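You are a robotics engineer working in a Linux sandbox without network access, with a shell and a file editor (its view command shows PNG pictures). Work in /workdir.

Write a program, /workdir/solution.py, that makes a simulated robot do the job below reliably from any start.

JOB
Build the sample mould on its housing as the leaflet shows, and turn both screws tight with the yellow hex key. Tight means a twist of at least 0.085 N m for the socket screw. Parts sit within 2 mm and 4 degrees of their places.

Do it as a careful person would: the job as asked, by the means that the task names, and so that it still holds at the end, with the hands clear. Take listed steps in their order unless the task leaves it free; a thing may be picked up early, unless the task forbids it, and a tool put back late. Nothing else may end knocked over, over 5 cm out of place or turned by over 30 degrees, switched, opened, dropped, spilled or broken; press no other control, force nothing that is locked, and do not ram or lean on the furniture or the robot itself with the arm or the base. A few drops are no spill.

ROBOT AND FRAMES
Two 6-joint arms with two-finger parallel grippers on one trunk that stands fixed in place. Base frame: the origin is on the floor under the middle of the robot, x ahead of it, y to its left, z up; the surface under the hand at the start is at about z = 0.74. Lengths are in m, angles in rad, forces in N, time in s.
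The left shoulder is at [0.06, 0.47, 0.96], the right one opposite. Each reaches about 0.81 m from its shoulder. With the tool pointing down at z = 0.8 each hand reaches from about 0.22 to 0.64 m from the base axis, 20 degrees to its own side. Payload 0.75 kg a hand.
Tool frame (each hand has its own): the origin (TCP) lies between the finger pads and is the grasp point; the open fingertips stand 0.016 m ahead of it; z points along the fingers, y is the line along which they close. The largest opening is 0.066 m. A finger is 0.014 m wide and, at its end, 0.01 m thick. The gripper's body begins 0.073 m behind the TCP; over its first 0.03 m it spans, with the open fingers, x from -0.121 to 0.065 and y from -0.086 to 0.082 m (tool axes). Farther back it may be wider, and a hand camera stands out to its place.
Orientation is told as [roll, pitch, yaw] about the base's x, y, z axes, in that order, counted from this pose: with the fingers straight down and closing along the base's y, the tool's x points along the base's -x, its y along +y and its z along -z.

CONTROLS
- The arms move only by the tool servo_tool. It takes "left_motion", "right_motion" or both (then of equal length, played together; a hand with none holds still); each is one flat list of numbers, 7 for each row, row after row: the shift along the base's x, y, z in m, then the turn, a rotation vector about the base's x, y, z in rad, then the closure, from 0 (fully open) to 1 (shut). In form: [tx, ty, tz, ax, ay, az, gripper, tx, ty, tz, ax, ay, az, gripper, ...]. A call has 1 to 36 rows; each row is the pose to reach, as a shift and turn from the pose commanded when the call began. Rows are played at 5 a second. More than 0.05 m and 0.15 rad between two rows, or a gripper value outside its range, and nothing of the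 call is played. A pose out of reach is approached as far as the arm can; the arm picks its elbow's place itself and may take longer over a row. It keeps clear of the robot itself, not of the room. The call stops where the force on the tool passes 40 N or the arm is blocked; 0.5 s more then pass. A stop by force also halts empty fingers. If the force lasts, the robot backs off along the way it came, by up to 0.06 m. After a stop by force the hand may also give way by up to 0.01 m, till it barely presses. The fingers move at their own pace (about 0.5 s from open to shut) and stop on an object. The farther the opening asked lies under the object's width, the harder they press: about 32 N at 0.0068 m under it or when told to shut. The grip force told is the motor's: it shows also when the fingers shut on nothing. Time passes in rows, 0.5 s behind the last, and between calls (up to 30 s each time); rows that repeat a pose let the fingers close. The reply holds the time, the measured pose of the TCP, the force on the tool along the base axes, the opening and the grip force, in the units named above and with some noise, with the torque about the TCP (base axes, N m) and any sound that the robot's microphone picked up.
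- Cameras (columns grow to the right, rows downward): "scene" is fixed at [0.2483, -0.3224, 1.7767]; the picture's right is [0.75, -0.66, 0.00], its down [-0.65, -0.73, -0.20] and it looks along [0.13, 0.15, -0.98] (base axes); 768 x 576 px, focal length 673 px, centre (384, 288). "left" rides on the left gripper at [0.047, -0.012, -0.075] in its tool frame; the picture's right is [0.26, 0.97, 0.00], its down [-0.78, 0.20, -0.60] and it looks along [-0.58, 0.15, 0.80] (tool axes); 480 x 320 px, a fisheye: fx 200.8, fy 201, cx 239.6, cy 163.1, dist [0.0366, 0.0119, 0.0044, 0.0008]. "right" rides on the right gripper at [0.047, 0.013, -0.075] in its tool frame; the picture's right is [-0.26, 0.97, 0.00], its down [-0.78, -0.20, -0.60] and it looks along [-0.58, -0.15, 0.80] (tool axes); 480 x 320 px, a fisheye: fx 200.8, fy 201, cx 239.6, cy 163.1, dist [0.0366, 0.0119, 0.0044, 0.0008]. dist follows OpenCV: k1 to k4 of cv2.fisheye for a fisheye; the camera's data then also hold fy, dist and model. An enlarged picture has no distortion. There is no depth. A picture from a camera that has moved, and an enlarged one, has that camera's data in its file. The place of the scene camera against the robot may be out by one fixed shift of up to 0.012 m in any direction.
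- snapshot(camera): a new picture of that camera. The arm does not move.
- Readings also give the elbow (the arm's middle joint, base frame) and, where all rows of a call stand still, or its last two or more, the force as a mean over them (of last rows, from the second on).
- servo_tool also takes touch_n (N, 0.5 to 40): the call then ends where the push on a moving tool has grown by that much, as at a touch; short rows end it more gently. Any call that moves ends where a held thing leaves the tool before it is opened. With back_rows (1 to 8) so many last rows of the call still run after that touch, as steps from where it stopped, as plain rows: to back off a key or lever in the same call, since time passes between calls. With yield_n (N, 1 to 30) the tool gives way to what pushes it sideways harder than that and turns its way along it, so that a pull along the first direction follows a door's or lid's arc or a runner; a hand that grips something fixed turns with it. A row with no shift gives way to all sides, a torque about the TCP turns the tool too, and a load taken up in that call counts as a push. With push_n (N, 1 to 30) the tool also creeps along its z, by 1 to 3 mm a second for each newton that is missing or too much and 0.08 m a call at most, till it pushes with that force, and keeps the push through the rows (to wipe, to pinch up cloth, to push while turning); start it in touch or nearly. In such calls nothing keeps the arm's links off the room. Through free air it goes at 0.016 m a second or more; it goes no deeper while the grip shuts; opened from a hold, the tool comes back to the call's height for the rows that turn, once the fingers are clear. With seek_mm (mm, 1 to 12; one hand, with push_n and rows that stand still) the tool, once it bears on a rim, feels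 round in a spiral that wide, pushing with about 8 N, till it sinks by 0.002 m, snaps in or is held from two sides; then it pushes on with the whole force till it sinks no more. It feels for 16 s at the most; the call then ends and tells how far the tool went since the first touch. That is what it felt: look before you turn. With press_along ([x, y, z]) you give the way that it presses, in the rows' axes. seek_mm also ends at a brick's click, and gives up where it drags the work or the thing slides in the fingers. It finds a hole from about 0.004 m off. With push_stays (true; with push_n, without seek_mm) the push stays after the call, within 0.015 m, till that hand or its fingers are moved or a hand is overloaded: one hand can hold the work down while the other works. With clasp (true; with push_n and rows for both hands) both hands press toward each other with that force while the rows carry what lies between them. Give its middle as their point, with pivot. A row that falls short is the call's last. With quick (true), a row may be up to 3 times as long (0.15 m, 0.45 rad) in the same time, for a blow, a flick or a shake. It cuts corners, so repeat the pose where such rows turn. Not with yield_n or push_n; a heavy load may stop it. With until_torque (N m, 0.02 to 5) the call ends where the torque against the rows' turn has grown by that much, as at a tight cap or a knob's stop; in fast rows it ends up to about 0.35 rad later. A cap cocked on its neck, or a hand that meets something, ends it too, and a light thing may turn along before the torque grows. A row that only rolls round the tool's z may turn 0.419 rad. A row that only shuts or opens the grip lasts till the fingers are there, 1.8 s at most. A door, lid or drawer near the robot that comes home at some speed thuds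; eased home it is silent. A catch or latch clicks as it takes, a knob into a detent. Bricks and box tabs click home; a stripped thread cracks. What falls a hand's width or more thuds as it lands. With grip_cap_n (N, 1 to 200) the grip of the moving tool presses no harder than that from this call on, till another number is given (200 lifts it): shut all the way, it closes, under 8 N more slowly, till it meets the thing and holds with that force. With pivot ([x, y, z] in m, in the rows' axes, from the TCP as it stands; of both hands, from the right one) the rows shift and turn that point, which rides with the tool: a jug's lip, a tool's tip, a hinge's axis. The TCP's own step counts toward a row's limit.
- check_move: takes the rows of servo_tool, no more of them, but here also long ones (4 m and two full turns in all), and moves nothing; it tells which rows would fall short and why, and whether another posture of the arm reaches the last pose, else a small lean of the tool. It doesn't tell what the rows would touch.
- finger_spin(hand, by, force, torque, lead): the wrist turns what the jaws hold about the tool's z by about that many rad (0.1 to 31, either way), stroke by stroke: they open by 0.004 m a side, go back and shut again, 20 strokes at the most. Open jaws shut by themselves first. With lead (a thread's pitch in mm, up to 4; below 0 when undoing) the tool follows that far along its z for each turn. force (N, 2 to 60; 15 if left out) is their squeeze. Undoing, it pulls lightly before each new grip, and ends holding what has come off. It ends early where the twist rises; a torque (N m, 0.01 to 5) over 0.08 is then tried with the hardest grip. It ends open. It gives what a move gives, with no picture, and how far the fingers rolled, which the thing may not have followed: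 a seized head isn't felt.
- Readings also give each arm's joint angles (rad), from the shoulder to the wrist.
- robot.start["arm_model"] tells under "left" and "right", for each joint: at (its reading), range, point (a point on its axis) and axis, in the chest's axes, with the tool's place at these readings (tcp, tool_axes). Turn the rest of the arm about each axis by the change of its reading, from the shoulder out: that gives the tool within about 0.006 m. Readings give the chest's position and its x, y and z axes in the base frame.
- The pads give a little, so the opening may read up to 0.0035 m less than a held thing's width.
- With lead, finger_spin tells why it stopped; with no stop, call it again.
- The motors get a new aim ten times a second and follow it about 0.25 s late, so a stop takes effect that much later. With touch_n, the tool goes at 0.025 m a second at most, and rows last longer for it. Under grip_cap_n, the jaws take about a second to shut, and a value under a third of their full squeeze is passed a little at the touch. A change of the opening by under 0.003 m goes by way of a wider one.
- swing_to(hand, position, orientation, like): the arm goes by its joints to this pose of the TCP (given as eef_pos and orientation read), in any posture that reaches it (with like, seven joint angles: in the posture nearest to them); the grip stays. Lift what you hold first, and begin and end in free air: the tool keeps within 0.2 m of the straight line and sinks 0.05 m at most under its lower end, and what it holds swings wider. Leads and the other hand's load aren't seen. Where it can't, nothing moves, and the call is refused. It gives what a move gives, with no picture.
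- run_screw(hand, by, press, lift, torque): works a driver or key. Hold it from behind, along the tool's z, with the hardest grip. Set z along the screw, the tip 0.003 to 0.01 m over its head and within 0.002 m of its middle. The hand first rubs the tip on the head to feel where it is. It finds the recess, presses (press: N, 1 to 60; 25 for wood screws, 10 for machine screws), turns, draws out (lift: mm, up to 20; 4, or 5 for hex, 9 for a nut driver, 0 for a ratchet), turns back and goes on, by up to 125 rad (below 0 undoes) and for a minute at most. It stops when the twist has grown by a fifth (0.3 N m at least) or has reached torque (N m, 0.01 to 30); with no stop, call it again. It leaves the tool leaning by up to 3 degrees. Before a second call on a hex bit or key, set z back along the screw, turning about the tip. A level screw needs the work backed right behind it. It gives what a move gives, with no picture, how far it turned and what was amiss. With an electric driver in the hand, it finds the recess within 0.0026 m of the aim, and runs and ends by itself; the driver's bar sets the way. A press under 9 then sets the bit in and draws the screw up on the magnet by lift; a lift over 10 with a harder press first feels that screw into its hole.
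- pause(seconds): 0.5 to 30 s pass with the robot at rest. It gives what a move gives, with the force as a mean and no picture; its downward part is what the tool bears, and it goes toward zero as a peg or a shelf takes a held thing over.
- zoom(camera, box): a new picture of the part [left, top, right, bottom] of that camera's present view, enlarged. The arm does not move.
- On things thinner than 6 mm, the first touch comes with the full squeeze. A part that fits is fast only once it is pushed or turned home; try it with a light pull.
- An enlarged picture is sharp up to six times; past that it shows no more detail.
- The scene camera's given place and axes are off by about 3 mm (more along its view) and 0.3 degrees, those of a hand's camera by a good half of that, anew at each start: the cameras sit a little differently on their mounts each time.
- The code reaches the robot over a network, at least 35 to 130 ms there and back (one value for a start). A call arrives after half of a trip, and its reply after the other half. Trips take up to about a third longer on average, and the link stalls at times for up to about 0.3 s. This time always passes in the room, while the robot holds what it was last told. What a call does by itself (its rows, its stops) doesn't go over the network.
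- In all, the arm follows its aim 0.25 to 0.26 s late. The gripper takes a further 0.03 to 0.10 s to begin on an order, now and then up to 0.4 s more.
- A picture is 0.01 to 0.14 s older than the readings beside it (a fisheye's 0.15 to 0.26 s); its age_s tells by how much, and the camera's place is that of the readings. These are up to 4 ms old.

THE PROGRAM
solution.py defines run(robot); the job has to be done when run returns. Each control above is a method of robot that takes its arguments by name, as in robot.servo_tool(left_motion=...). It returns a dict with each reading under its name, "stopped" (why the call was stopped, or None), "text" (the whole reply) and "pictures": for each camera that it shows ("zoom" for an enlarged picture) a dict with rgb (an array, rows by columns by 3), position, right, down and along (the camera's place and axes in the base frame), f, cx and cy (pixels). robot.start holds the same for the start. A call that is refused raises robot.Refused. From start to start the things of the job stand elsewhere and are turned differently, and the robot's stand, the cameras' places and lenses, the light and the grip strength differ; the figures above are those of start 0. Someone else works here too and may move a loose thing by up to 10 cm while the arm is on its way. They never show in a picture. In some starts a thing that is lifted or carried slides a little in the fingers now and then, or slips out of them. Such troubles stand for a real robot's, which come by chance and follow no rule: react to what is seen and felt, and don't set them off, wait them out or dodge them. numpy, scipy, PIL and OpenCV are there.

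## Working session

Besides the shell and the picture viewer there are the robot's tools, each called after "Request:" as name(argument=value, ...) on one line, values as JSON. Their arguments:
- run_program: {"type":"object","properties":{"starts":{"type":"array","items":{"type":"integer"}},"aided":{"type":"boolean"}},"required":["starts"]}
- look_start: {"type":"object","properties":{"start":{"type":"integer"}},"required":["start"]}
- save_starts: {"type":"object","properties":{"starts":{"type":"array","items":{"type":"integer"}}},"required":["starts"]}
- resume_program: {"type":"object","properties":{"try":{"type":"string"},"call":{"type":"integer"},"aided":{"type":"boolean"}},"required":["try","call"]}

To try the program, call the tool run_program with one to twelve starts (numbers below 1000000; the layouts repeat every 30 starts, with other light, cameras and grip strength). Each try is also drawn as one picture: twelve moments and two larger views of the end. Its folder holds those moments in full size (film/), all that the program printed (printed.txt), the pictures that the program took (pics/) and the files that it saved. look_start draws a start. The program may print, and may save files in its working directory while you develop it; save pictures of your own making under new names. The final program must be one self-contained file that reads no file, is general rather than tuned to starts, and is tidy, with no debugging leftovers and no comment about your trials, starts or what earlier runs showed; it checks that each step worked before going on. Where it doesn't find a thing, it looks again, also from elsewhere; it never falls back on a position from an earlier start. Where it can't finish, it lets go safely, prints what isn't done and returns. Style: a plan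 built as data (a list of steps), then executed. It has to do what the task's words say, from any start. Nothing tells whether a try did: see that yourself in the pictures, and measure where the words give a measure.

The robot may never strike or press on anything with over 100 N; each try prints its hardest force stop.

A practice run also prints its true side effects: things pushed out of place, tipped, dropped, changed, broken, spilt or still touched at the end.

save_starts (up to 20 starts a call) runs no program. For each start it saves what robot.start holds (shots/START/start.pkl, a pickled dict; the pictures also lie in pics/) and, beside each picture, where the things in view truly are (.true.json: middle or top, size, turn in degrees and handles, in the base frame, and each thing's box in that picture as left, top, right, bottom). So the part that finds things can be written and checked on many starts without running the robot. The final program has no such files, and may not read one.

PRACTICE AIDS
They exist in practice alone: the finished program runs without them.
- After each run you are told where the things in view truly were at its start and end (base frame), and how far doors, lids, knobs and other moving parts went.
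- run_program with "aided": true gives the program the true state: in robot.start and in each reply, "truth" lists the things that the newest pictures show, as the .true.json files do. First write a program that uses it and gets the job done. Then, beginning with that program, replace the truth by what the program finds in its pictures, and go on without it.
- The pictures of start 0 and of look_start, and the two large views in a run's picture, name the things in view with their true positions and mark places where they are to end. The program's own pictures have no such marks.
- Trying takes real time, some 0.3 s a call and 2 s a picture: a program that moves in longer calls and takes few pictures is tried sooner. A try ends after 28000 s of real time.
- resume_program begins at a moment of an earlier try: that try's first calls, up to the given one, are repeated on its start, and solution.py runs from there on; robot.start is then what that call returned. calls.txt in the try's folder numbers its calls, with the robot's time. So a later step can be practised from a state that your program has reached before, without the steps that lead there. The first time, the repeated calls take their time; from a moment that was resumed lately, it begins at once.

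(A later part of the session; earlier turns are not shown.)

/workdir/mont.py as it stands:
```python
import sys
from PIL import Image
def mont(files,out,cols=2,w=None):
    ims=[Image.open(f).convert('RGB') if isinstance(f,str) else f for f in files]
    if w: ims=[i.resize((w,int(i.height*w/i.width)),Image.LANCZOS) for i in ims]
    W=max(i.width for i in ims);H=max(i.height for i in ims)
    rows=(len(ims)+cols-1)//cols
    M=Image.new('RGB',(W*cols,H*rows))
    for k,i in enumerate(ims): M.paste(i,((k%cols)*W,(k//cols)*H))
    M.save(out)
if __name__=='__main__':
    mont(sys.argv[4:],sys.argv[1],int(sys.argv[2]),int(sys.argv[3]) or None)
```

```bash
cd /workdir; cat src/g_survey.py src/e_search.py
```

```text
# ---------------------------------------------------------------- keeping track of the things

FOUND = 0.68
IN_STAND = spread_of((1, 1, 0.3), (1.5, 1.5, 2))


class Surveyor(Cell):
    """Finds the things, at first and whenever one has gone astray."""

    def __init__(self, robot):
        super().__init__(robot)
        self.ground, self.letdowns, self.scanned = [], [], None

    @property
    def area(self):
        if not self.all_of('housing'):
            return (0.3, 1.0), (-0.5, 0.45)
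        return self.housing.middle[:2, None] + np.array([[-0.29, 0.25], [-0.52, 0.52]])

    def on_table(self, point):
        """Is this place among those where things have been seen to stand?"""
        edges = ConvexHull(np.vstack(self.ground)[:, :2]).equations
        return (edges[:, :2] @ point[:2] + edges[:, 2]).max() < -0.015

    def missing(self):
        return [kind for kind, sort in SORTS.items() for _ in range(sort.count - len(self.all_of(kind)))]

    def forget(self, thing):
        self.things.remove(thing)
        self.letdowns.append((thing.kind, thing.middle))

    def scan(self):
        """The scene camera's whole view, pieced together from enlarged pictures."""
        whole = self.robot.snapshot(camera='scene')['pictures']['scene']
        rgb = cv2.resize(np.asarray(whole['rgb'])[..., :3], None, fx=4, fy=4, interpolation=cv2.INTER_CUBIC)
        height, width = np.array(rgb.shape[:2]) // 4
        for row, column in product(range(4), repeat=2):
            box = [int(v) // 4 for v in (column * width, row * height, (column + 1) * width, (row + 1) * height)]
            tile = np.asarray(self.robot.zoom(camera='scene', box=box)['pictures']['zoom']['rgb'])[..., :3]
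            tile = cv2.resize(tile, (int(width), int(height)))
            part = rgb[row * height:(row + 1) * height, column * width:(column + 1) * width]
            part[:] = np.clip(tile * np.median((part[::8, ::8] + 1.0) / (tile[::8, ::8] + 1.0)), 0, 255)
        picture = dict(rgb=rgb, f=4 * whole['f'], cx=4 * whole['cx'], cy=4 * whole['cy'])
        return View(picture, self.scene, self.screens() + [(PLATFORM, np.eye(4))])

    def enrol(self, kind, T):
        tipped = tilt_of(T) > 0.1 or kind in ('pin', 'key')
        spread = spread_of((20, 20, 0.05 + 0.5 * tipped), (0.05 + 2 * tipped, 0.05 + 2 * tipped, 4), T[:3, :3].T)
        thing = self.add(kind, T, spread)
        if kind == 'key' and tilt_of(T) < 0.2 and self.all_of('key stand'):
            thing.parent = self.all_of('key stand')[0]
            thing.T = flat(UP * 4 * MM, yaw_of(inv(thing.parent.world) @ T))
            self.belief.enter(thing, IN_STAND)
        return thing

    def seek(self, view, area=None):
        """Search a view for the things that are missing. Places that have let a close look down count less."""
        search, found = Search(view, self.area if area is None else area), []
        for kind in self.missing():
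            search.area = self.area if area is None else area
            options = [(worth - sum(0.25 for other, at in self.letdowns if other == kind and area is None
                                    and norm(at - carry(T, SHAPES[kind].middle)) < 0.006), T)
                       for worth, T in search.find(kind, self.things)]
            worth, T = max(options + [(0, None)], key=lambda option: option[0])
            log('seek', kind, np.round(sorted([o[0] for o in options])[::-1][:3], 2), None if T is None else (np.round(T[:3, 3], 3), round(yaw_of(T) / DEG), round(tilt_of(T) / DEG)))
            if worth > FOUND:
                found.append(self.enrol(kind, T))
        if found:
            self.belief.absorb(self.belief.fit([search.coarse], self.sights(), self.things).fine((4, 3)))
        return found

    def check_loose(self, view):
        """Forget the things that this view should show and doesn't."""
        for thing in [t for t in self.things if t.kind == 'leaflet' or t.parent is None and not t.fixed]:
            fit = self.belief.fit([view.around(thing.corners, 30)], [thing], self.things).run()
            fit.undo()
            if fit.seen.get(thing, 0) > 60 and fit.quality() < 0.4:
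                self.things.remove(thing)

    def survey(self):
        for arm in self.arms:
            self.park(arm)
        self.scanned = self.scan()
        self.check_loose(self.scanned)
        self.seek(self.scanned)
        if not self.all_of('housing'):
            self.look_round()

    def unseen(self, points):
        view = self.scanned
        return ~(view.inside(view.project(points)[0], 40) & view.clear(points, self.things))

    def look_at(self, point):
        """Search the table round a point with a hand's camera, from high enough to miss unknown things."""
        marks = point + box_corners((-0.08, 0, 0.08), (-0.08, 0, 0.08), (0,))
        arm = min(self.arms, key=lambda arm: norm(arm.chain.shoulder - point))
        self.park(arm.other)
        T = self.vantage(arm, marks, [], TABLE + 0.1)
        if T is not None:
            self.travel(arm, T)
            view = self.hand_view(arm, np.vstack([marks, marks + UP * 0.05]), 15)
            self.study([view], self.sights())
            self.seek(view, point[:2, None] + np.array([-0.11, 0.11]))

    def look_round(self):
        """Look for what is still missing: where it was last thought to be, then where the scene camera can't see."""
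        (x0, x1), (y0, y1) = self.area
        points = box_corners(np.linspace(x0 + 0.07, x1 - 0.13, 3), np.linspace(y0 + 0.08, y1 - 0.08, 7), (TABLE,))
        around = box_corners(np.linspace(-0.07, 0.07, 5), np.linspace(-0.07, 0.07, 5), (0.01,))
        lost = [at * [1, 1, 0] + UP * TABLE for kind, at in self.letdowns[::-1] if kind in self.missing()]
        for point in lost[:2] + sorted(points, key=lambda point: -self.unseen(point + around).mean()):
            if self.missing():
                self.look_at(point)

    def take_stock(self):
        """Make sure that every thing is known, and note where the table is seen to bear things."""
        self.look_round()
        if self.missing():
            raise Trouble('not to be seen: ' + ', '.join(self.missing()))
        for thing in self.things if not self.ground else ():
            self.ground.append(thing.corners)
            if 'rack' in thing.kind:
                self.ground += [thing.corners + 0.04 * heading(angle) for angle in np.arange(4) * np.pi / 2]


# ---------------------------------------------------------------- searching a picture for things

# How many there are, their hue in degrees (or 'dark' or 'grey'), their turns of symmetry, and whether they tip over.
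Sort = namedtuple('Sort', 'count colour folds tips')
SORTS = {
    'leaflet': Sort(1, 'white', 1, False), 'housing': Sort(1, 'grey', 2, False), 'pin rack': Sort(1, 'dark', 1, False),
    'screw rack': Sort(1, 'dark', 1, False), 'key stand': Sort(1, 'dark', 2, False),
    'cavity plate': Sort(1, -149, 2, False), 'retainer plate': Sort(1, 6, 2, False), 'ejector plate': Sort(1, 140, 2, False),
    'core plate': Sort(1, 'grey', 2, False), 'key': Sort(1, 54, 2, True), 'insert': Sort(1, 38, 2, False),
    'bush': Sort(1, 'grey', 2, True), 'spring': Sort(2, 53, 12, True), 'pin': Sort(2, 'grey', 12, True),
    'screw': Sort(2, 'grey', 12, True),
}
FURNITURE = ('leaflet', 'housing', 'pin rack', 'screw rack', 'key stand')
BERTHS = {'pin': ('pin rack', [(-55, 0, 4), (-18, 0, 4)]), 'key': ('key stand', [(0, 0, 4)])}


@lru_cache(None)
def laden(kind):
    """A thing's shape; a rack's with all that belongs in it."""
    shape = Shape().join(SHAPES[kind], (0, 0, 0))
    for guest, (rack, places) in BERTHS.items():
        for place in places if rack == kind else ():
            shape.join(SHAPES[guest], place)
    return shape


@lru_cache(None)
def attitudes_of(kind):
    """The ways in which a thing rests on a level surface, upright first."""
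    shape, sort = SHAPES[kind], SORTS[kind]
    planes = ConvexHull(shape.corners).equations
    heights = -(planes[:, :3] @ shape.middle + planes[:, 3])
    attitudes = [np.eye(4)]
    for normal, height in zip(planes[:, :3], heights) if sort.tips else ():
        stable = height < 0.022 and (planes[:, :3] @ normal * height <= heights + 1e-6).all()
        if stable and (normal[2] < 0.9 or kind in ('bush', 'screw')) and all(abs(normal[2] + T[2, 2]) > 0.06 for T in attitudes):
            R = Rotation.align_vectors([-UP], [normal])[0].as_matrix()
            attitudes.append(pose(UP * height - R @ shape.middle, R))
    return attitudes


class Search:
    """Tries a thing's edges and colour at the likely spots that a view shows, and fits the best guesses."""

    def __init__(self, view, area):
        self.view, self.area = view, area
        self.eye = view.node.world[:3, 3]
        spots = self.grid(0.01)
        pixels, depths = view.project(spots)
        self.coarse = view.part(pixels.min(0) - 0.15 * view.f, pixels.max(0) + 0.15 * view.f,
                                min(1.0, 1400 * np.median(depths) / view.f))
        self.scale = self.coarse.f / np.median(depths)
        table = np.median(self.coarse.colours(self.coarse.project(spots[view.clear(spots, [])])[0]), 0)
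        red, green, blue = np.moveaxis(np.log((self.coarse.smooth + 10) / (table + 10)), -1, 0)
        self.tint, self.light = red - (green + blue) / 2 + 0.866j * (green - blue), (red + green + blue) / 3
        self.busy = oriented_edges(self.coarse.smooth, 10).max(0)

    def grid(self, step, margin=0.0):
        (x0, x1), (y0, y1) = self.area
        spots = np.stack(np.meshgrid(np.arange(x0, x1, step), np.arange(y0, y1, step), TABLE), -1).reshape(-1, 3)
        pixels, depths = self.view.project(spots)
        return spots[self.view.inside(pixels, -margin * self.view.f / np.maximum(depths, 0.1)[:, None]) & (depths > 0.05)]

    def lookup(self, image, pixels):
        at = np.clip(pixels + 0.5, 0, self.coarse.size - 1).astype(np.int32)
        return image[at[..., 1], at[..., 0]]

    def likeness(self, colour):
        """How well each pixel has this colour."""
        strength = np.abs(self.tint)
        if isinstance(colour, str):
            shade = {'dark': -self.light / 0.35, 'white': 1 + self.light / 0.1, 'grey': 1}[colour]
            return np.clip(2 - strength / 0.15, 0, 1) * np.clip(shade, 0, 1)
        astray = np.abs(wrap(np.angle(self.tint) - colour * DEG)) / DEG
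        return np.clip(strength / 0.25, 0, 1) * np.clip(2 - astray / 10, 0, 1)

    def cover(self, bodies, grown):
        """The pixels that these bodies fill, grown by so many metres."""
        filled = np.zeros(self.coarse.size[::-1], np.uint8)
        for shape, T in bodies:
            for solid in shape.solids:
                pixels, depths = self.coarse.project(carry(T, solid.corners))
                if depths.min() > 0.005:
                    outline = cv2.convexHull(pixels.astype(np.int32))
                    cv2.fillConvexPoly(filled, outline, 1)
                    cv2.polylines(filled, [outline], True, 1, max(1, int(2 * grown * self.scale)))
        return filled

    def shifted_pixels(self, points, shifts):
        R = self.coarse.node.world[:3, :3]
        local = ((points - self.eye) @ R).astype(np.float32) + (shifts @ R).astype(np.float32)[:, None]
        return np.float32(self.coarse.centre) + np.float32(self.coarse.f) * local[..., :2] / local[..., 2:]

    def promising(self, kind, spots, evidence):
        """The spots at which this evidence gathers to about the thing's size."""
        if SHAPES[kind].radius > 0.1:
            return spots
        reach = 2 * int(0.8 * SHAPES[kind].radius * self.scale) + 1
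        blob = cv2.blur(evidence, (reach, reach)) - 0.8 * cv2.blur(evidence, (2 * reach + 1, 2 * reach + 1))
        blob = self.lookup(blob, self.coarse.project(spots + SHAPES[kind].middle * UP)[0])
        best = np.argsort(-blob)[:1500]
        return spots[best[blob[best] > 0.15 * blob.max(initial=0)]]

    def lots(self, kind, known, step, free, likeness):
        """Where a thing may stand: each lot of spots with its attitudes, the pixels that count, and a doubt."""
        attitudes, everywhere = attitudes_of(kind), np.ones_like(free)
        rack, places = BERTHS.get(kind, (None, None))
        for thing in known:
            if thing.kind == rack:
                yield carry(thing.world, np.array(places) * MM), attitudes[:1], everywhere, -0.2
        coloured = SORTS[kind].colour != 'grey'
        spots, evidence = self.grid(step, SHAPES[kind].radius / 2), likeness * (1 if coloured else self.busy)
        yield self.promising(kind, spots, evidence * free), attitudes, free, 0.0
        tops = [np.zeros((0, 3))]
        for thing in known if kind not in FURNITURE and SHAPES[kind].radius < 0.04 else ():
            for solid in thing.shape.solids if 0.05 < thing.shape.radius < 0.2 and thing.kind != 'key' else ():
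                local = carry(inv(thing.world), spots) * [1, 1, 0] + UP * solid.corners[:, 2].max()
                local = local[np.linalg.norm((local - solid.middle)[:, :2], axis=1) < solid.radius]
                tops.append(carry(thing.world, local[(local @ solid.planes[:, :3].T + solid.planes[:, 3]).max(1) < 1e-4]))
        yield self.promising(kind, np.vstack(tops), evidence), attitudes, everywhere, 0.1 if coloured else 0.35

    def guesses(self, kind, spots, attitudes, counted, likeness, step):
        """The thing at these spots, in these attitudes and at every heading; the likeliest first."""
        shape, found = laden(kind), []
        blur = int(np.clip(round(0.7 * step * self.scale), 2, 12))
        cells = np.floor((self.coarse.project(spots)[0] - self.coarse.centre) / self.coarse.f / 0.3) @ [1, 100]
        for attitude in attitudes:
            folds = SORTS[kind].folds if abs(attitude[2, 2]) > 0.99 else 1
            count = 1 if folds == 12 else int(np.clip(np.pi * shape.radius / step, 12, 90) / folds)
            for yaw, cell in product(np.arange(count) * 2 * np.pi / folds / count, np.unique(cells)):
                here = spots[cells == cell]
                probe = Node(flat(np.median(here, 0), yaw) @ attitude, shape=shape)
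                if kind == 'leaflet' and probe.T[0, 1] < 0.7:
                    continue
                shifts = here - np.median(here, 0)
                trace = Trace(self.coarse, probe, [probe], [], max(4, shape.radius * self.scale / 5), whole=True)
                pixels = self.shifted_pixels(trace.points, shifts)
                edges = self.coarse.straight_evidence(blur, trace.directions, pixels)
                weights = self.lookup(counted, pixels) * self.coarse.inside(pixels)
                tint = self.lookup(likeness, self.shifted_pixels(carry(probe.T, shape.inner), shifts)).mean(1)
                scores = ((edges - 0.1) * weights).sum(1) / (len(trace.points) + 1) + 0.3 * tint
                found += [(scores[k], shifted(probe.T, shifts[k])) for k in np.argsort(-scores)[:12]]
        return [T for _, T in sorted(found, key=lambda guess: -guess[0])]

    def appraise(self, probe, known, step, free, likeness):
        """Fit one guess. Its worth grows with its edges and its colour, and falls with clutter round it."""
        tipped, back = tilt_of(probe.T) > 0.05, probe.T[:3, :3].T
        spread = spread_of((step / MM, step / MM, 0.1 + tipped), (0.1 + 4 * tipped, 0.1 + 4 * tipped,
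                                                                 min(step / probe.shape.radius / DEG, 12)), back)
        view = self.view.around(probe.corners, 3 * step * self.view.f / norm(probe.middle - self.eye))
        if probe.kind == 'leaflet':
            view = self.coarse
        fit = Fit([view], [probe], [probe], spread, known).run(200)
        body = [(probe.shape, probe.T)]
        inner = carry(probe.T, probe.shape.inner)
        if any(t.shape.distance(carry(inv(t.world), np.vstack([inner, probe.middle])), MM) < -2 * MM for t in known
               if t.kind != BERTHS.get(probe.kind, [None])[0]):
            return -1.0
        seen, whole = Trace(view, probe, [probe] + known, [], 3), Trace(view, probe, [probe], [], 3, whole=True)
        edges = view.straight_evidence(1, seen.directions, seen.pixels).sum()
        edges /= np.sqrt((len(seen.pixels) + 10) * (len(whole.pixels) + 10))
        halo = (self.cover(body, 0.008) > self.cover(body, 0.003)) & (free > 0)
        clutter = 1.5 * self.busy[halo].sum() / (halo.sum() + 50)
        if not isinstance(SORTS[probe.kind].colour, str):
            rim = (self.cover(body, 0.005) > self.cover(body, 0.001)) & (free > 0)
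            clutter += likeness[rim].sum() / (rim.sum() + 50)
        tint = self.lookup(likeness, self.coarse.project(inner)[0]).mean()
        return edges + 0.3 * (tint - 1) - clutter + 0.5 * fit.quality()

    def find(self, kind, known):
        """Guesses at one more thing of this kind, each with its worth."""
        step = np.clip(laden(kind).radius / 7, 0.002, 0.012)
        free = 1 - self.cover([(t.shape, t.world) for t in known] + self.view.screens, 0.002)
        likeness, options = self.likeness(SORTS[kind].colour), []
        for spots, attitudes, counted, doubt in self.lots(kind, known, step, free, likeness):
            tried = []
            for T in self.guesses(kind, spots, attitudes, counted, likeness, step):
                probe = Thing(kind, T)
                probe.shape = laden(kind)
                facing = T[:2, 0] if SORTS[kind].folds == 1 else T[:2, 2]
                outline = np.r_[probe.corners.min(0), probe.corners.max(0), 0.1 * T[2, 2], probe.shape.radius * facing]
                if all(np.abs(outline - other).max() > 2 * step for other in tried):
                    tried.append(outline)
                    worth = self.appraise(probe, known, step, counted if doubt > 0 else free, likeness)
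                    options.append((worth - doubt - 0.06 * tilt_of(T), probe.T))
                if len(tried) >= 5 + 2 * len(attitudes):
                    break
        return options
```

```bash
cd /workdir; cat lg.py; python3 lg.py 028_start63 -n | grep -v '  lower' | cut -c1-260 | head -70
```

```text
import sys,re
# compact log view: lg.py run [from_call [to_call]] [-l] 
a=[x for x in sys.argv[1:] if not x.startswith('-')]; full='-l' in sys.argv; nofit='-n' in sys.argv
lo=int(a[1]) if len(a)>1 else 0; hi=int(a[2]) if len(a)>2 else 1e9
buf=[]
def flush():
    if buf: print('   lower',' '.join(buf)); buf.clear()
for l in open(f'/workdir/runs/{a[0]}/log.txt'):
    m=re.match(r'\[(\d+) ',l)
    if m and not lo<=int(m.group(1))<=hi: continue
    if ' lower ' in l and not full:
        v=[float(x) for x in re.findall(r'-?\d+\.?\d*',l.split('lower')[1])]
        buf.append(f'{v[0]:.1f}({(v[1]**2+v[2]**2)**.5:.1f})'); continue
    if ' fit ' in l:
        if nofit: continue
        if not full:
            l=re.sub(r"\['(\d+)_.*?\]",r'',l); h,_,t=l.partition('|'); l=h[:75]+'|'+t
    flush(); print(re.sub(r' +',' ',l.rstrip())[:230])
flush()
[0 0s] ##### survey the table cpu=1
[19 12s] seek leaflet [1.09 1.09 1.09] (array([ 0.8 , -0.207, 0.74 ]), -98, 0)
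[19 12s] seek housing [0.94 0.94 0.94] (array([ 0.495, -0.194, 0.74 ]), 90, 0)
[19 12s] seek pin rack [0.94 0.94 0.52] (array([ 0.327, -0.045, 0.74 ]), -90, 0)
[19 12s] seek screw rack [0.63 0.63 0.45] (array([ 0.312, -0.461, 0.74 ]), -90, 0)
[19 12s] seek key stand [0.7 0.38 0.37] (array([ 0.416, -0.571, 0.74 ]), 90, 0)
[19 12s] seek cavity plate [0.99 0.99 0.98] (array([ 0.472, -0.438, 0.74 ]), 77, 0)
[19 12s] seek retainer plate [1.06 1.06 1.06] (array([0.599, 0.19 , 0.74 ]), 128, 0)
[19 12s] seek ejector plate [1.07 1.07 1.07] (array([0.387, 0.131, 0.74 ]), 139, 0)
[19 12s] seek core plate [1.08 1.08 1.08] (array([0.559, 0.036, 0.74 ]), 70, 0)
[19 12s] seek key [0.91 0.68 0.57] (array([ 0.415, -0.569, 0.744]), 91, 0)
[19 12s] seek insert [0.98 0.98 0.98] (array([ 0.325, -0.189, 0.74 ]), 43, 0)
[19 12s] seek bush [0.6 0.59 0.59] (array([ 0.247, -0.109, 0.753]), 90, 91)
[19 12s] seek spring [1.16 1.16 1.11] (array([0.426, 0.232, 0.74 ]), 0, 0)
[19 12s] seek spring [1.11 1.11 1.11] (array([ 0.368, -0.264, 0.74 ]), 0, 0)
[19 12s] seek pin [1.15 1.05 0.83] (array([0.327, 0.009, 0.744]), 0, 0)
[19 12s] seek pin [1.05 0.83 0.59] (array([ 0.327, -0.028, 0.744]), 0, 0)
[19 12s] seek screw [0.99 0.95 0.89] (array([ 0.388, -0.299, 0.74 ]), 0, 0)
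[19 12s] seek screw [0.95 0.84 0.83] (array([ 0.277, -0.157, 0.74 ]), 0, 0)
[19 12s] CHECKPOINT 0 19
[19 12s] ##### get to know the left arm cpu=59
[29 63s] CHECKPOINT 1 29
[29 63s] ##### get to know the right arm cpu=61
[40 89s] CHECKPOINT 2 40
[40 89s] ##### find every part cpu=64
[43 96s] seek screw rack [0.32 0.31 0.31] (array([ 0.198, -0.654, 0.74 ]), 90, 0)
[43 96s] seek bush [0.49 0.46 0.46] (array([ 0.183, -0.754, 0.753]), -3, 94)
[46 104s] seek screw rack [-0.01 -0.01 -1. ] None
[46 104s] seek bush [0.36 0.26 0.26] (array([ 0.367, -0.602, 0.766]), -145, 176)
[49 114s] seek screw rack [1.08 1.08 1.08] (array([ 0.312, -0.467, 0.74 ]), -90, 0)
[49 114s] seek bush [0.84 0.84 0.83] (array([ 0.203, -0.515, 0.745]), 90, 66)
[49 114s] CHECKPOINT 3 49
[49 114s] ##### mount the ejector plate cpu=84
[49 114s] chain ejector plate cpu=1.4 left G[6.0, 0.0, 19.0] [0.39, 0.13] dir[-0.26, 0.22, -0.94] op64 -> [0.4, -0.0] dir[-0.0, -0.34, -0.94] op64 ; right G[-7.0, 0.0, 20.0] [0.4, -0.0] dir[0.0, 0.77, -0.64] op64 -> [0.5, -0.2] di
[66 144s] grip left 41.0 -> 50.0 [ 1.2 -0.9 1.59 -0.07 -0.09 -0. ]
[83 164s] grip left 64.0 -> 63.5 [ 0.8 -0.89 0.59 -0.11 -0.16 0. ]
[89 168s] chain ejector plate cpu=0.6 right G[-7.0, -0.0, 20.0] [0.4, -0.0] dir[-0.0, 0.77, -0.64] op64 -> [0.5, -0.2] dir[0.0, 0.76, -0.65] op57
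[110 199s] grip right 41.0 -> 49.5 [-0.11 -0.49 -0.24 -0.22 0.33 0.04]
[154 245s] grip right 57.0 -> 56.7 [ 0.1 -0. 0.2 -0.02 0.18 -0.18]
[166 252s] seated ejector plate [ 0.31 -0.42 0.17 0.06 -0.08 -0. ]
[166 252s] CHECKPOINT 4 166
[166 252s] ##### stand the first ejector pin cpu=96
[166 252s] chain pin cpu=0.9 right G[3.0, -0.0, 41.0] [0.33, 0.01] dir[0.0, 0.17, -0.99] op20 -> [0.5, -0.21] dir[0.0, -0.18, -0.98] op13
[166 252s] chain pin cpu=0.5 right G[-1.0, 0.0, 31.0] [0.33, -0.03] dir[-0.08, 0.15, -0.99] op20 -> [0.5, -0.21] dir[0.0, -0.18, -0.98] op13
[183 282s] grip right 0.0 -> 4.6 [0.31 1.31 0.44 0.52 0.15 0.1 ]
[215 322s] grip right 13.0 -> 12.6 [ 0.19 0.4 0.19 0.05 -0. -0.11]
[220 324s] seated pin [ 0.68 -0.53 0.4 0.02 -0.27 -0. ]
[220 324s] CHECKPOINT 5 220
[220 324s] ##### stand the second ejector pin cpu=103
[220 324s] chain pin cpu=2.1 right G[3.0, -0.0, 63.0] [0.33, -0.03] dir[-0.08, 0.15, -0.99] op20 -> [0.5, -0.18] dir[0.0, 0.17, -0.99] op13
[222 336s] PRINT Trouble at "stand the second ejector pin": the right hand has no free path
[244 348s] chain pin cpu=2.3 right G[3.0, -0.0, 63.0] [0.33, -0.03] dir[-0.08, 0.15, -0.99] op20 -> [0.5, -0.18] dir[0.0, 0.17, -0.99] op13
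[260 374s] grip right 0.0 -> 4.8 [-0.69 -0.7 0.32 -0.09 0.13 -0.31]
[266 378s] PRINT Trouble at "stand the second ejector pin": the right hand has no free path
[279 392s] grip right 20.0 -> 20.3 [-0.59 0.2 0.3 0. -0. -0. ]
[303 404s] seek pin [0.59 0.57 0.53] (array([ 0.21, -0.14, 0.74]), 0, 0)
[306 421s] seek pin [0.39 0.39 0.35] (array([ 0.347, -0.046, 0.745]), -174, 92)
[309 430s] seek pin [0.52 0.41 0.4 ] (array([ 0.223, -0.703, 0.745]), -1, 98)
[312 436s] seek pin [0.49 0.48 0.46] (array([ 0.231, -0.57 , 0.744]), -95, 98)
[315 443s] seek pin [0.2 0.2 0.04] (array([ 0.327, -0.028, 0.744]), 0, 0)
[318 452s] seek pin [0.7 0.58 0.5 ] (array([ 0.451, -0.197, 0.746]), -5, 81)
[318 452s] chain pin cpu=4.2 right G[-15.0, 0.0, 61.0] [0.45, -0.2] dir[0.7, 0.15, -0.7] op13 -> [0.5, -0.18] dir[0.94, -0.0, -0.34] op13
[329 476s] PRINT Trouble at "stand the second ejector pin": the pin is not where it was
[331 478s] PRINT Trouble at "stand the second ejector pin": the right hand has no free path
[331 478s] PRINT Trouble at "stand the second ejector pin": the right hand has no free path
[331 478s] CHECKPOINT 6 331
[331 478s] PRINT Not done: stand the second ejector pin; mount the retainer plate; mount the first return spring; mount the second return spring; mount the core plate; set the core insert in; mount the cavity plate; set the sprue 
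[331 478s] END cpu=150
```

```bash
cd /workdir; cat t4.py dev.py mk.sh; cat t7.py
```

```text
from dev import *
import os; os.chdir('/tmp'); exec(open('/workdir/src/y_dev.py').read()); os.chdir('/workdir')
print=_print; log=print if "-v" in sys.argv else (lambda *a: None); sys.argv=[a for a in sys.argv if a!="-v"]
class Fake:
    def __init__(s,n):
        s.start=pickle.load(open(f'shots/{n}/start.pkl','rb')); s.Refused=Exception
        tr={}
        for f in glob.glob(f'shots/{n}/pics/*.true.json'):
            d=json.load(open(f)); d=d if isinstance(d,list) else d.get('things',d)
            for t in d: tr[(t['name'],tuple(t['centre']))]=t
        s.start['truth']=list(tr.values())
if __name__=='__main__':
  for n in map(int,sys.argv[1:]):
    print('=== start',n)
    cell=Fitter(Fake(n)); from_truth(cell)
    for seat in SEATS:
        th=[t for t in cell.all_of(seat.kind) if t.parent is None]
        if not th: continue
        cell.chain_to(th[0],cell.seat_station(seat,th[0]))
        th[0].parent=cell.housing; th[0].T=pose(np.array([seat.x,0,seat.z])*MM)
import pickle, sys, json, time, glob
ARGV=list(sys.argv)
from PIL import Image
from mont import mont
for _f in sorted(glob.glob('/workdir/src/[a-w]_*.py')): exec(compile(open(_f).read(),_f,'exec'))
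np.set_printoptions(precision=4,suppress=True,linewidth=170)
def overlay(view,things,blockers=(),scale=2,crop=None):
    im=cv2.resize(view.rgb.astype(np.uint8),None,fx=scale,fy=scale,interpolation=cv2.INTER_CUBIC)
    for t in things:
        tr=Trace(view,t,list(things)+list(blockers),[],3)
        for p in tr.pixels: cv2.circle(im,tuple(np.round(((p+0.5)*scale-0.5)*16).astype(int).tolist()),12,(255,0,255),-1,cv2.LINE_AA,4)
    return Image.fromarray(im)
def mmdeg(g): return np.round(np.r_[g[:3]/MM,g[3:]/DEG],2)
def plot(series,w=700,h=170,title=''):
    im=np.full((h,w,3),255,np.uint8); cols=[(0,0,220),(220,0,0),(0,150,0),(200,130,0),(150,0,150),(0,150,150)]
    lo=min(np.nanmin(s) for s in series); hi=max(np.nanmax(s) for s in series); hi=max(hi,lo+1e-6)
    st=10**np.floor(np.log10((hi-lo)/2)); st*=1 if (hi-lo)/st<8 else 2 if (hi-lo)/st<15 else 5
    Y=lambda v:(h-6-(v-lo)/(hi-lo)*(h-12))
    for g in np.arange(np.ceil(lo/st)*st,hi,st):
        cv2.line(im,(0,int(Y(g))),(w,int(Y(g))),(215,215,215)); cv2.putText(im,f'{g:g}'[:6],(0,int(Y(g))),0,.35,(0,0,0))
    for s,c in zip(series,cols):
        P=np.c_[30+np.arange(len(s))*(w-35)/max(1,len(s)-1),Y(np.asarray(s,float))]
        cv2.polylines(im,[(P*16).astype(np.int32)],False,c,1,cv2.LINE_AA,4)
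    cv2.putText(im,title,(40,12),0,.45,(0,0,0)); return Image.fromarray(im)
def log(*a):
    if '-v' in ARGV: print(*a)
#!/bin/bash
cd /workdir; cat src/[a-w]_*.py src/y_dev.py "$@" > solution.py; python3 -m py_compile solution.py && wc -l solution.py
from t4 import *
for n in map(int,sys.argv[1:]):
    cell=Fitter(Fake(n)); from_truth(cell); out=[]
    if n==16: cell.things=[t for t in cell.things if t.kind!='pin']
    for seat in SEATS:
        th=[t for t in cell.all_of(seat.kind) if t.parent is None]
        if not th: continue
        t0=time.process_time()
        if seat.kind not in ('pin','screw','spring'):
            c=cell.chain_to(th[0],cell.seat_station(seat,th[0])); pre=''
            if not c and 'plate' in seat.kind:
                h,end=cell.best_shove(th[0])
                if h:
                    pre=f'shove{np.round(h.take.station.slide[:2],2)}{h.arm.side[0]}t{np.arccos(-h.take.tool[2,2])/DEG:.0f} '; th[0].T=end; c=cell.chain_to(th[0],cell.seat_station(seat,th[0]))
            out.append(seat.kind[:4]+':'+pre+('NONE' if not c else ''.join(h.arm.side[0] for h in c)+('S' if c[0].take.station.slide.any() else ''))+f'({time.process_time()-t0:.0f})')
        th[0].parent=cell.housing; th[0].T=pose(np.array([seat.x,0,seat.z])*MM)
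    print(n,' '.join(out),flush=True)
```

```bash
cd /workdir; cat src/d_models.py src/b_shape.py
```

```text
# ---------------------------------------------------------------- the things of the job, in mm

TABLE = 0.74


def plate_shape(half_length, height, holes):
    shape = Shape().block((-half_length, half_length), (-25, 25), (0, height))
    for x, diameter in holes:
        for side in {x, -x}:
            shape.ring(side, 0, height, diameter)
    return shape


def core_plate_shape():
    shape = Shape().block((-70, 70), (-25, 25), (0, 20), filled=False)
    shape.block((-23.5, 23.5), (-16.5, 16.5), (12, 20), filled=False)
    shape.solid(box_corners((-70, 70), (-25, 25), (0, 12)))
    for side in (-1, 1):
        shape.solid(box_corners((side * 23.5, side * 70), (-25, 25), (0, 20)))
        shape.solid(box_corners((-70, 70), (side * 16.5, side * 25), (0, 20)))
        shape.ring(side * 38, 0, 20, 11).ring(side * 13, 0, 12, 7)
    return shape


def insert_shape():
    shape = Shape().block((-23, 23), (-16, 16), (0, 16))
    for side in (-1, 1):
        shape.rectangle((side * 6, side * 20), (-11, 11), 16).ring(side * 13, 0, 14.5, 7)
    shape.solids = [Solid(box_corners((-23, 23), (-16, 16), (0, 14.4)) * MM)]
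    for side in (-1, 1):
        shape.solid(box_corners((-23, 23), (side * 11, side * 16), (0, 16)))
        shape.solid(box_corners((side * 20, side * 23), (-16, 16), (0, 16)))
    return shape


def bush_shape():
    shape = Shape().rod(0, 0, (0, 11.5), 12).block((-27, 27), (-13, 13), (11.5, 19.2)).rod(0, 0, (19.2, 25.7), 18)
    return shape.ring(18, 0, 19.2, 7.4).ring(-18, 0, 19.2, 7.4)


def key_shape():
    shape = Shape().rod(0, 0, (0, 88), 5.3, rims=(True, False))
    for y in (-7, 7):
        for z in (89, 103):
            shape.outline([(-31, y, z), (31, y, z)], closed=False)
    for x in (-35, 35):
        for y in (-6, 6):
            shape.outline([(x, y, 91), (x, y, 101)], closed=False)
        for z in (90, 102):
            shape.outline([(x, -5, z), (x, 5, z)], closed=False)
    return shape.solid(box_corners((-35, 35), (-7, 7), (89, 103)))


def housing_shape():
    shape = Shape().block((-99.7, 99.7), (-44.6, 44.6), (0, 15.7))
    for side in (-1, 1):
        shape.block((side * 52.3, side * 69.9), (-24.7, 24.7), (15.7, 66))
        shape.rod(side * 38, 0, (15.7, 99.5), 9.8, rims=(True, False))
        shape.rod(side * 38, 0, (99.5, 103.7), 9.8, top=5.5, rims=(False, True))
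        for y in (-36, 36):
            shape.ring(side * 91, y, 18, 4).ring(side * 91, y, 17, 8)
    return shape


def pin_rack_shape():
    shape = Shape().block((-70, 70), (-16, 16), (0, 11.9))
    for x in (16, 58):
        shape.rod(x, 0, (11.9, 23), 8.7)
    return shape.ring(-55, 0, 11.9, 11).ring(-18, 0, 11.9, 11)


def screw_rack_shape():
    shape = Shape().block((-85, 85), (-16, 16), (0, 19.9))
    return shape.ring(-45, 0, 19.9, 13).ring(20, 0, 19.9, 7).ring(65, 0, 19.9, 7)


def leaflet_shape():
    def on_page(across, up):
        return across, -97 + 0.5 * up, 1 + 0.866 * up

    shape = Shape(20).outline([on_page(-208.5, 3), on_page(208.5, 3), on_page(208.5, 302), on_page(-208.5, 302)])
    for across in (-199.5, -100, 0, 100, 199.5):
        shape.outline([on_page(across, 10), on_page(across, 271)], closed=False)
    for up in (10, 97, 184, 271):
        shape.outline([on_page(-199.5, up), on_page(199.5, up)], closed=False)
    return shape.solid([corner for x in (-210, 210) for corner in (on_page(x, 0), on_page(x, 305), (x, 97, 0))])


SHAPES = {
    'ejector plate': plate_shape(50, 10, [(38, 11), (13, 11)]),
    'retainer plate': plate_shape(50, 10, [(38, 11), (13, 7)]),
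    'core plate': core_plate_shape(),
    'cavity plate': plate_shape(70, 20, [(38, 11), (18, 6.5), (0, 13)]),
    'insert': insert_shape(),
    'bush': bush_shape(),
    'pin': Shape().rod(0, 0, (0, 5), 10).rod(0, 0, (5, 70.3), 6, rims=(True, False)).ring(0, 0, 71, 4.6),
    'spring': Shape().rod(0, 0, (0, 29), 19.6).ring(0, 0, 29, 11.7).ring(0, 0, 0, 11.7),
    'screw': Shape().rod(0, 0, (0, 14), 5.8, rims=(True, False)).rod(0, 0, (14, 19.7), 10).ring(0, 0, 20, 6.3),
    'key': key_shape(),
    'housing': housing_shape(),
    'pin rack': pin_rack_shape(),
    'screw rack': screw_rack_shape(),
    'leaflet': leaflet_shape(),
    'key stand': Shape().block((-18, 18), (-18, 18), (0, 45)).ring(0, 0, 45, 7.4),
}

WEIGHTS = {'core plate': 3.3, 'cavity plate': 3.3, 'ejector plate': 1.2, 'retainer plate': 1.2, 'insert': 0.6}

FINGER_SECTIONS = [(15, -2, 8.5, 0, 2.5), (-35, -22, 26, 4, 24), (-52, -25, 31, 5, 27), (-73, -22, 27, 6, 27)]
FINGER_EDGES = [[(7.5, -0.17, 15), (-0.9, -0.17, 15)], [(-2.5, 0.15, 12.2), (-15.7, 3.84, -20)],
                [(8.4, 4, 13), (13.05, 13.56, -10)]]
PAD = ((-7, 7), (0, 10), (-5, 16))
HAND_BLOCKS = [((-20, 24), (-82, 82), (-105, -73)), ((-38, 32), (-82, 82), (-112, -90)),
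               ((-40, 20), (-22, 22), (-140, -100)), ((-121, -62), (-26, 26), (-142, -93)),
               ((-70, -35), (-20, 20), (-138, -110)), ((-33, 33), (-33, 33), (-230, -135))]


@lru_cache(None)
def hand_shape(opening, camera_side, padded=True):
    """The gripper at this opening. The pads reach farther than the pictures show."""
    shape = Shape(5)
    for side in (-1, 1):
        shape.solid([(x, side * (opening / 2 + y), z) for z, back, front, inner, outer in FINGER_SECTIONS
                     for x in (back, front) for y in (inner, outer)])
        if padded:
            shape.solid((box_corners(*PAD) + [0, opening / 2, 0]) * [1, side, 1])
    for block in HAND_BLOCKS:
        shape.solid(box_corners(*block))
    return shape.solid(box_corners((22, 65), (-14 * camera_side - 12, -14 * camera_side + 12), (-95, -71)))


def fingertip_shape(opening):
    shape = Shape()
    for side, edge in product((-1, 1), FINGER_EDGES):
        shape.outline((np.array(edge) + [0, opening / 2, 0]) * [1, side, 1], closed=False)
    return shape


PLATFORM = Shape(30).solid(box_corners((-300, 193), (-610, 610), (700, 846)))
LINK_SHAPE = Shape(30).solid(box_corners((-45, 45), (-45, 45), (-20, 300)))


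# ---------------------------------------------------------------- shapes

class Solid:
    """A convex body, kept as the planes of its faces."""

    def __init__(self, corners):
        self.corners = np.asarray(corners, float)
        self.planes = np.unique(np.round(ConvexHull(self.corners).equations, 7), axis=0)
        self.middle = (self.corners.min(0) + self.corners.max(0)) / 2
        self.radius = np.linalg.norm(self.corners - self.middle, axis=1).max()

    def skeleton(self, step):
        """Points along the edges."""
        hull = ConvexHull(self.corners)
        points = [self.corners[hull.vertices]]
        for k, others in enumerate(hull.neighbors):
            for n in others[others > k]:
                a, b = self.corners[np.intersect1d(hull.simplices[k], hull.simplices[n])]
                if hull.equations[k, :3] @ hull.equations[n, :3] < 0.999 and norm(b - a) > step:
                    points.append(np.linspace(a, b, int(norm(b - a) / step) + 2)[1:-1])
        return np.vstack(points)

    def outside(self, point):
        return (self.planes[:, :3] @ point + self.planes[:, 3]).max()

    def hides(self, eye, points, grown):
        at_eye = self.planes[:, :3] @ eye + self.planes[:, 3] - grown
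        rate = (points - eye) @ self.planes[:, :3].T
        with np.errstate(divide='ignore', invalid='ignore'):
            t = -at_eye / rate
        enter = np.where(rate < 0, t, 0).max(1)
        leave = np.where(rate > 0, t, 1).min(1)
        return np.maximum(enter, 0) < np.minimum(leave, 1)


def box_corners(xs, ys, zs):
    return np.array([[x, y, z] for x in xs for y in ys for z in zs], float)


class Shape:
    """The visible edges of a thing and the solids that it fills. Sizes are given in mm."""

    def __init__(self, grain=6):
        self.lines, self.rings, self.flanks, self.solids = [], [], [], []
        self.grain = grain * MM

    def solid(self, corners):
        self.solids.append(Solid(np.asarray(corners, float) * MM))
        return self

    def outline(self, corners, closed=True):
        corners = np.asarray(corners, float) * MM
        ends = np.roll(corners, -1, 0) if closed else corners[1:]
        self.lines += list(zip(corners, ends))
        return self

    def rectangle(self, xs, ys, z):
        return self.outline([(xs[0], ys[0], z), (xs[1], ys[0], z), (xs[1], ys[1], z), (xs[0], ys[1], z)])

    def block(self, xs, ys, zs, filled=True):
        for z in zs:
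            self.rectangle(xs, ys, z)
        for x in xs:
            for y in ys:
                self.outline([(x, y, zs[0]), (x, y, zs[1])], closed=False)
        return self.solid(box_corners(xs, ys, zs)) if filled else self

    def ring(self, x, y, z, diameter):
        self.rings.append((np.array([x, y, z]) * MM, diameter / 2 * MM))
        return self

    def rod(self, x, y, zs, diameter, top=None, rims=(True, True)):
        """An upright cylinder or, with another diameter at its top, a cone."""
        widths = (diameter, top or diameter)
        self.flanks.append([(np.array([x, y, z]) * MM, d / 2 * MM) for z, d in zip(zs, widths)])
        for z, d, rim in zip(zs, widths, rims):
            if rim:
                self.ring(x, y, z, d)
        angles = np.arange(12) * np.pi / 6
        return self.solid([(x + d / 2 * np.cos(a), y + d / 2 * np.sin(a), z)
                           for z, d in zip(zs, widths) for a in angles])

    def join(self, other, at):
        at = np.asarray(at) * MM
        self.lines += [(a + at, b + at) for a, b in other.lines]
        self.rings += [(middle + at, radius) for middle, radius in other.rings]
        self.flanks += [[(middle + at, radius) for middle, radius in flank] for flank in other.flanks]
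        self.solids += [Solid(solid.corners + at) for solid in other.solids]
        return self

    @cached_property
    def corners(self):
        points = np.vstack([solid.corners for solid in self.solids])
        return points[ConvexHull(points).vertices]

    @cached_property
    def middle(self):
        return (self.corners.min(0) + self.corners.max(0)) / 2

    @cached_property
    def radius(self):
        return np.linalg.norm(self.corners - self.middle, axis=1).max()

    @cached_property
    def inner(self):
        """Points inside the largest solid."""
        solid = max(self.solids, key=lambda solid: np.prod(np.ptp(solid.corners, axis=0)))
        return 0.7 * solid.corners + 0.3 * solid.middle

    @cached_property
    def skeleton(self):
        return np.vstack([solid.skeleton(max(self.grain, solid.radius / 8)) for solid in self.solids])

    @cached_property
    def planes(self):
        most = max(len(solid.planes) for solid in self.solids)
        return np.stack([np.resize(solid.planes, (most, 4)) for solid in self.solids], 1)

    def distance(self, points, within):
        """How near the nearest of the points comes, up to a limit; below zero inside."""
        points = points[((points - self.middle) ** 2).sum(1) < (self.radius + within) ** 2]
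        if not len(points):
            return within
        return min(within, (self.planes[..., :3] @ points.T + self.planes[..., 3:]).max(0).min())

    def edge_points(self, eye, step):
        """Points on the edges as seen from the eye, their directions and the number of each one's edge."""
        lines = list(self.lines)
        for (low, r_low), (high, r_high) in self.flanks:
            away = max(norm((eye - low)[:2]), 1e-9)
            height = (eye - low)[2] / (high - low)[2]
            cosine = (r_low + (r_high - r_low) * height) / away
            if abs(cosine) < 0.9:
                for side in (-1, 1):
                    out = heading(np.arctan2(eye[1] - low[1], eye[0] - low[0]) + side * np.arccos(cosine))
                    lines.append((low + r_low * out, high + r_high * out))
        points, directions = [], []
        for a, b in lines:
            count = int(np.clip(norm(b - a) / step, 1, 80))
            points.append(a + (np.arange(count)[:, None] + 0.5) / count * (b - a))
            directions.append(np.tile(unit(b - a), (count, 1)))
        for middle, radius in self.rings:
            count = 2 * int(np.clip(2 * np.pi * radius / step, 5, 24))
            angles = np.arange(count) * 2 * np.pi / count
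            cos, sin, zero = np.cos(angles), np.sin(angles), np.zeros(count)
            points.append(middle + radius * np.c_[cos, sin, zero])
            directions.append(np.c_[-sin, cos, zero])
        numbers = np.repeat(np.arange(len(points)), [len(p) for p in points])
        return np.vstack(points), np.vstack(directions), numbers


class Node:
    """A pose, relative to a parent if there is one."""

    def __init__(self, T, parent=None, shape=None):
        self.T, self.parent, self.shape = T, parent, shape

    @property
    def world(self):
        return self.T if self.parent is None else self.parent.world @ self.T

    def lineage(self):
        return [self] + ([] if self.parent is None else self.parent.lineage())

    def sensitivity(self):
        """How the pose, in its own axes, changes with the numbers that the belief keeps for it."""
        return np.eye(6)

    def correct(self, step):
        self.T = self.T @ pose(step[:3], rot(step[3:]))


def spread_of(shift_mm, turn_deg, axes=np.eye(3)):
    """The covariance of a pose that may be off by so much along and about these axes."""
    sizes = np.r_[np.ones(3) * shift_mm * MM, np.ones(3) * turn_deg * DEG]
    both = block_diag(axes, axes)
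    return both @ np.diag(sizes ** 2 + 1e-12) @ both.T
```

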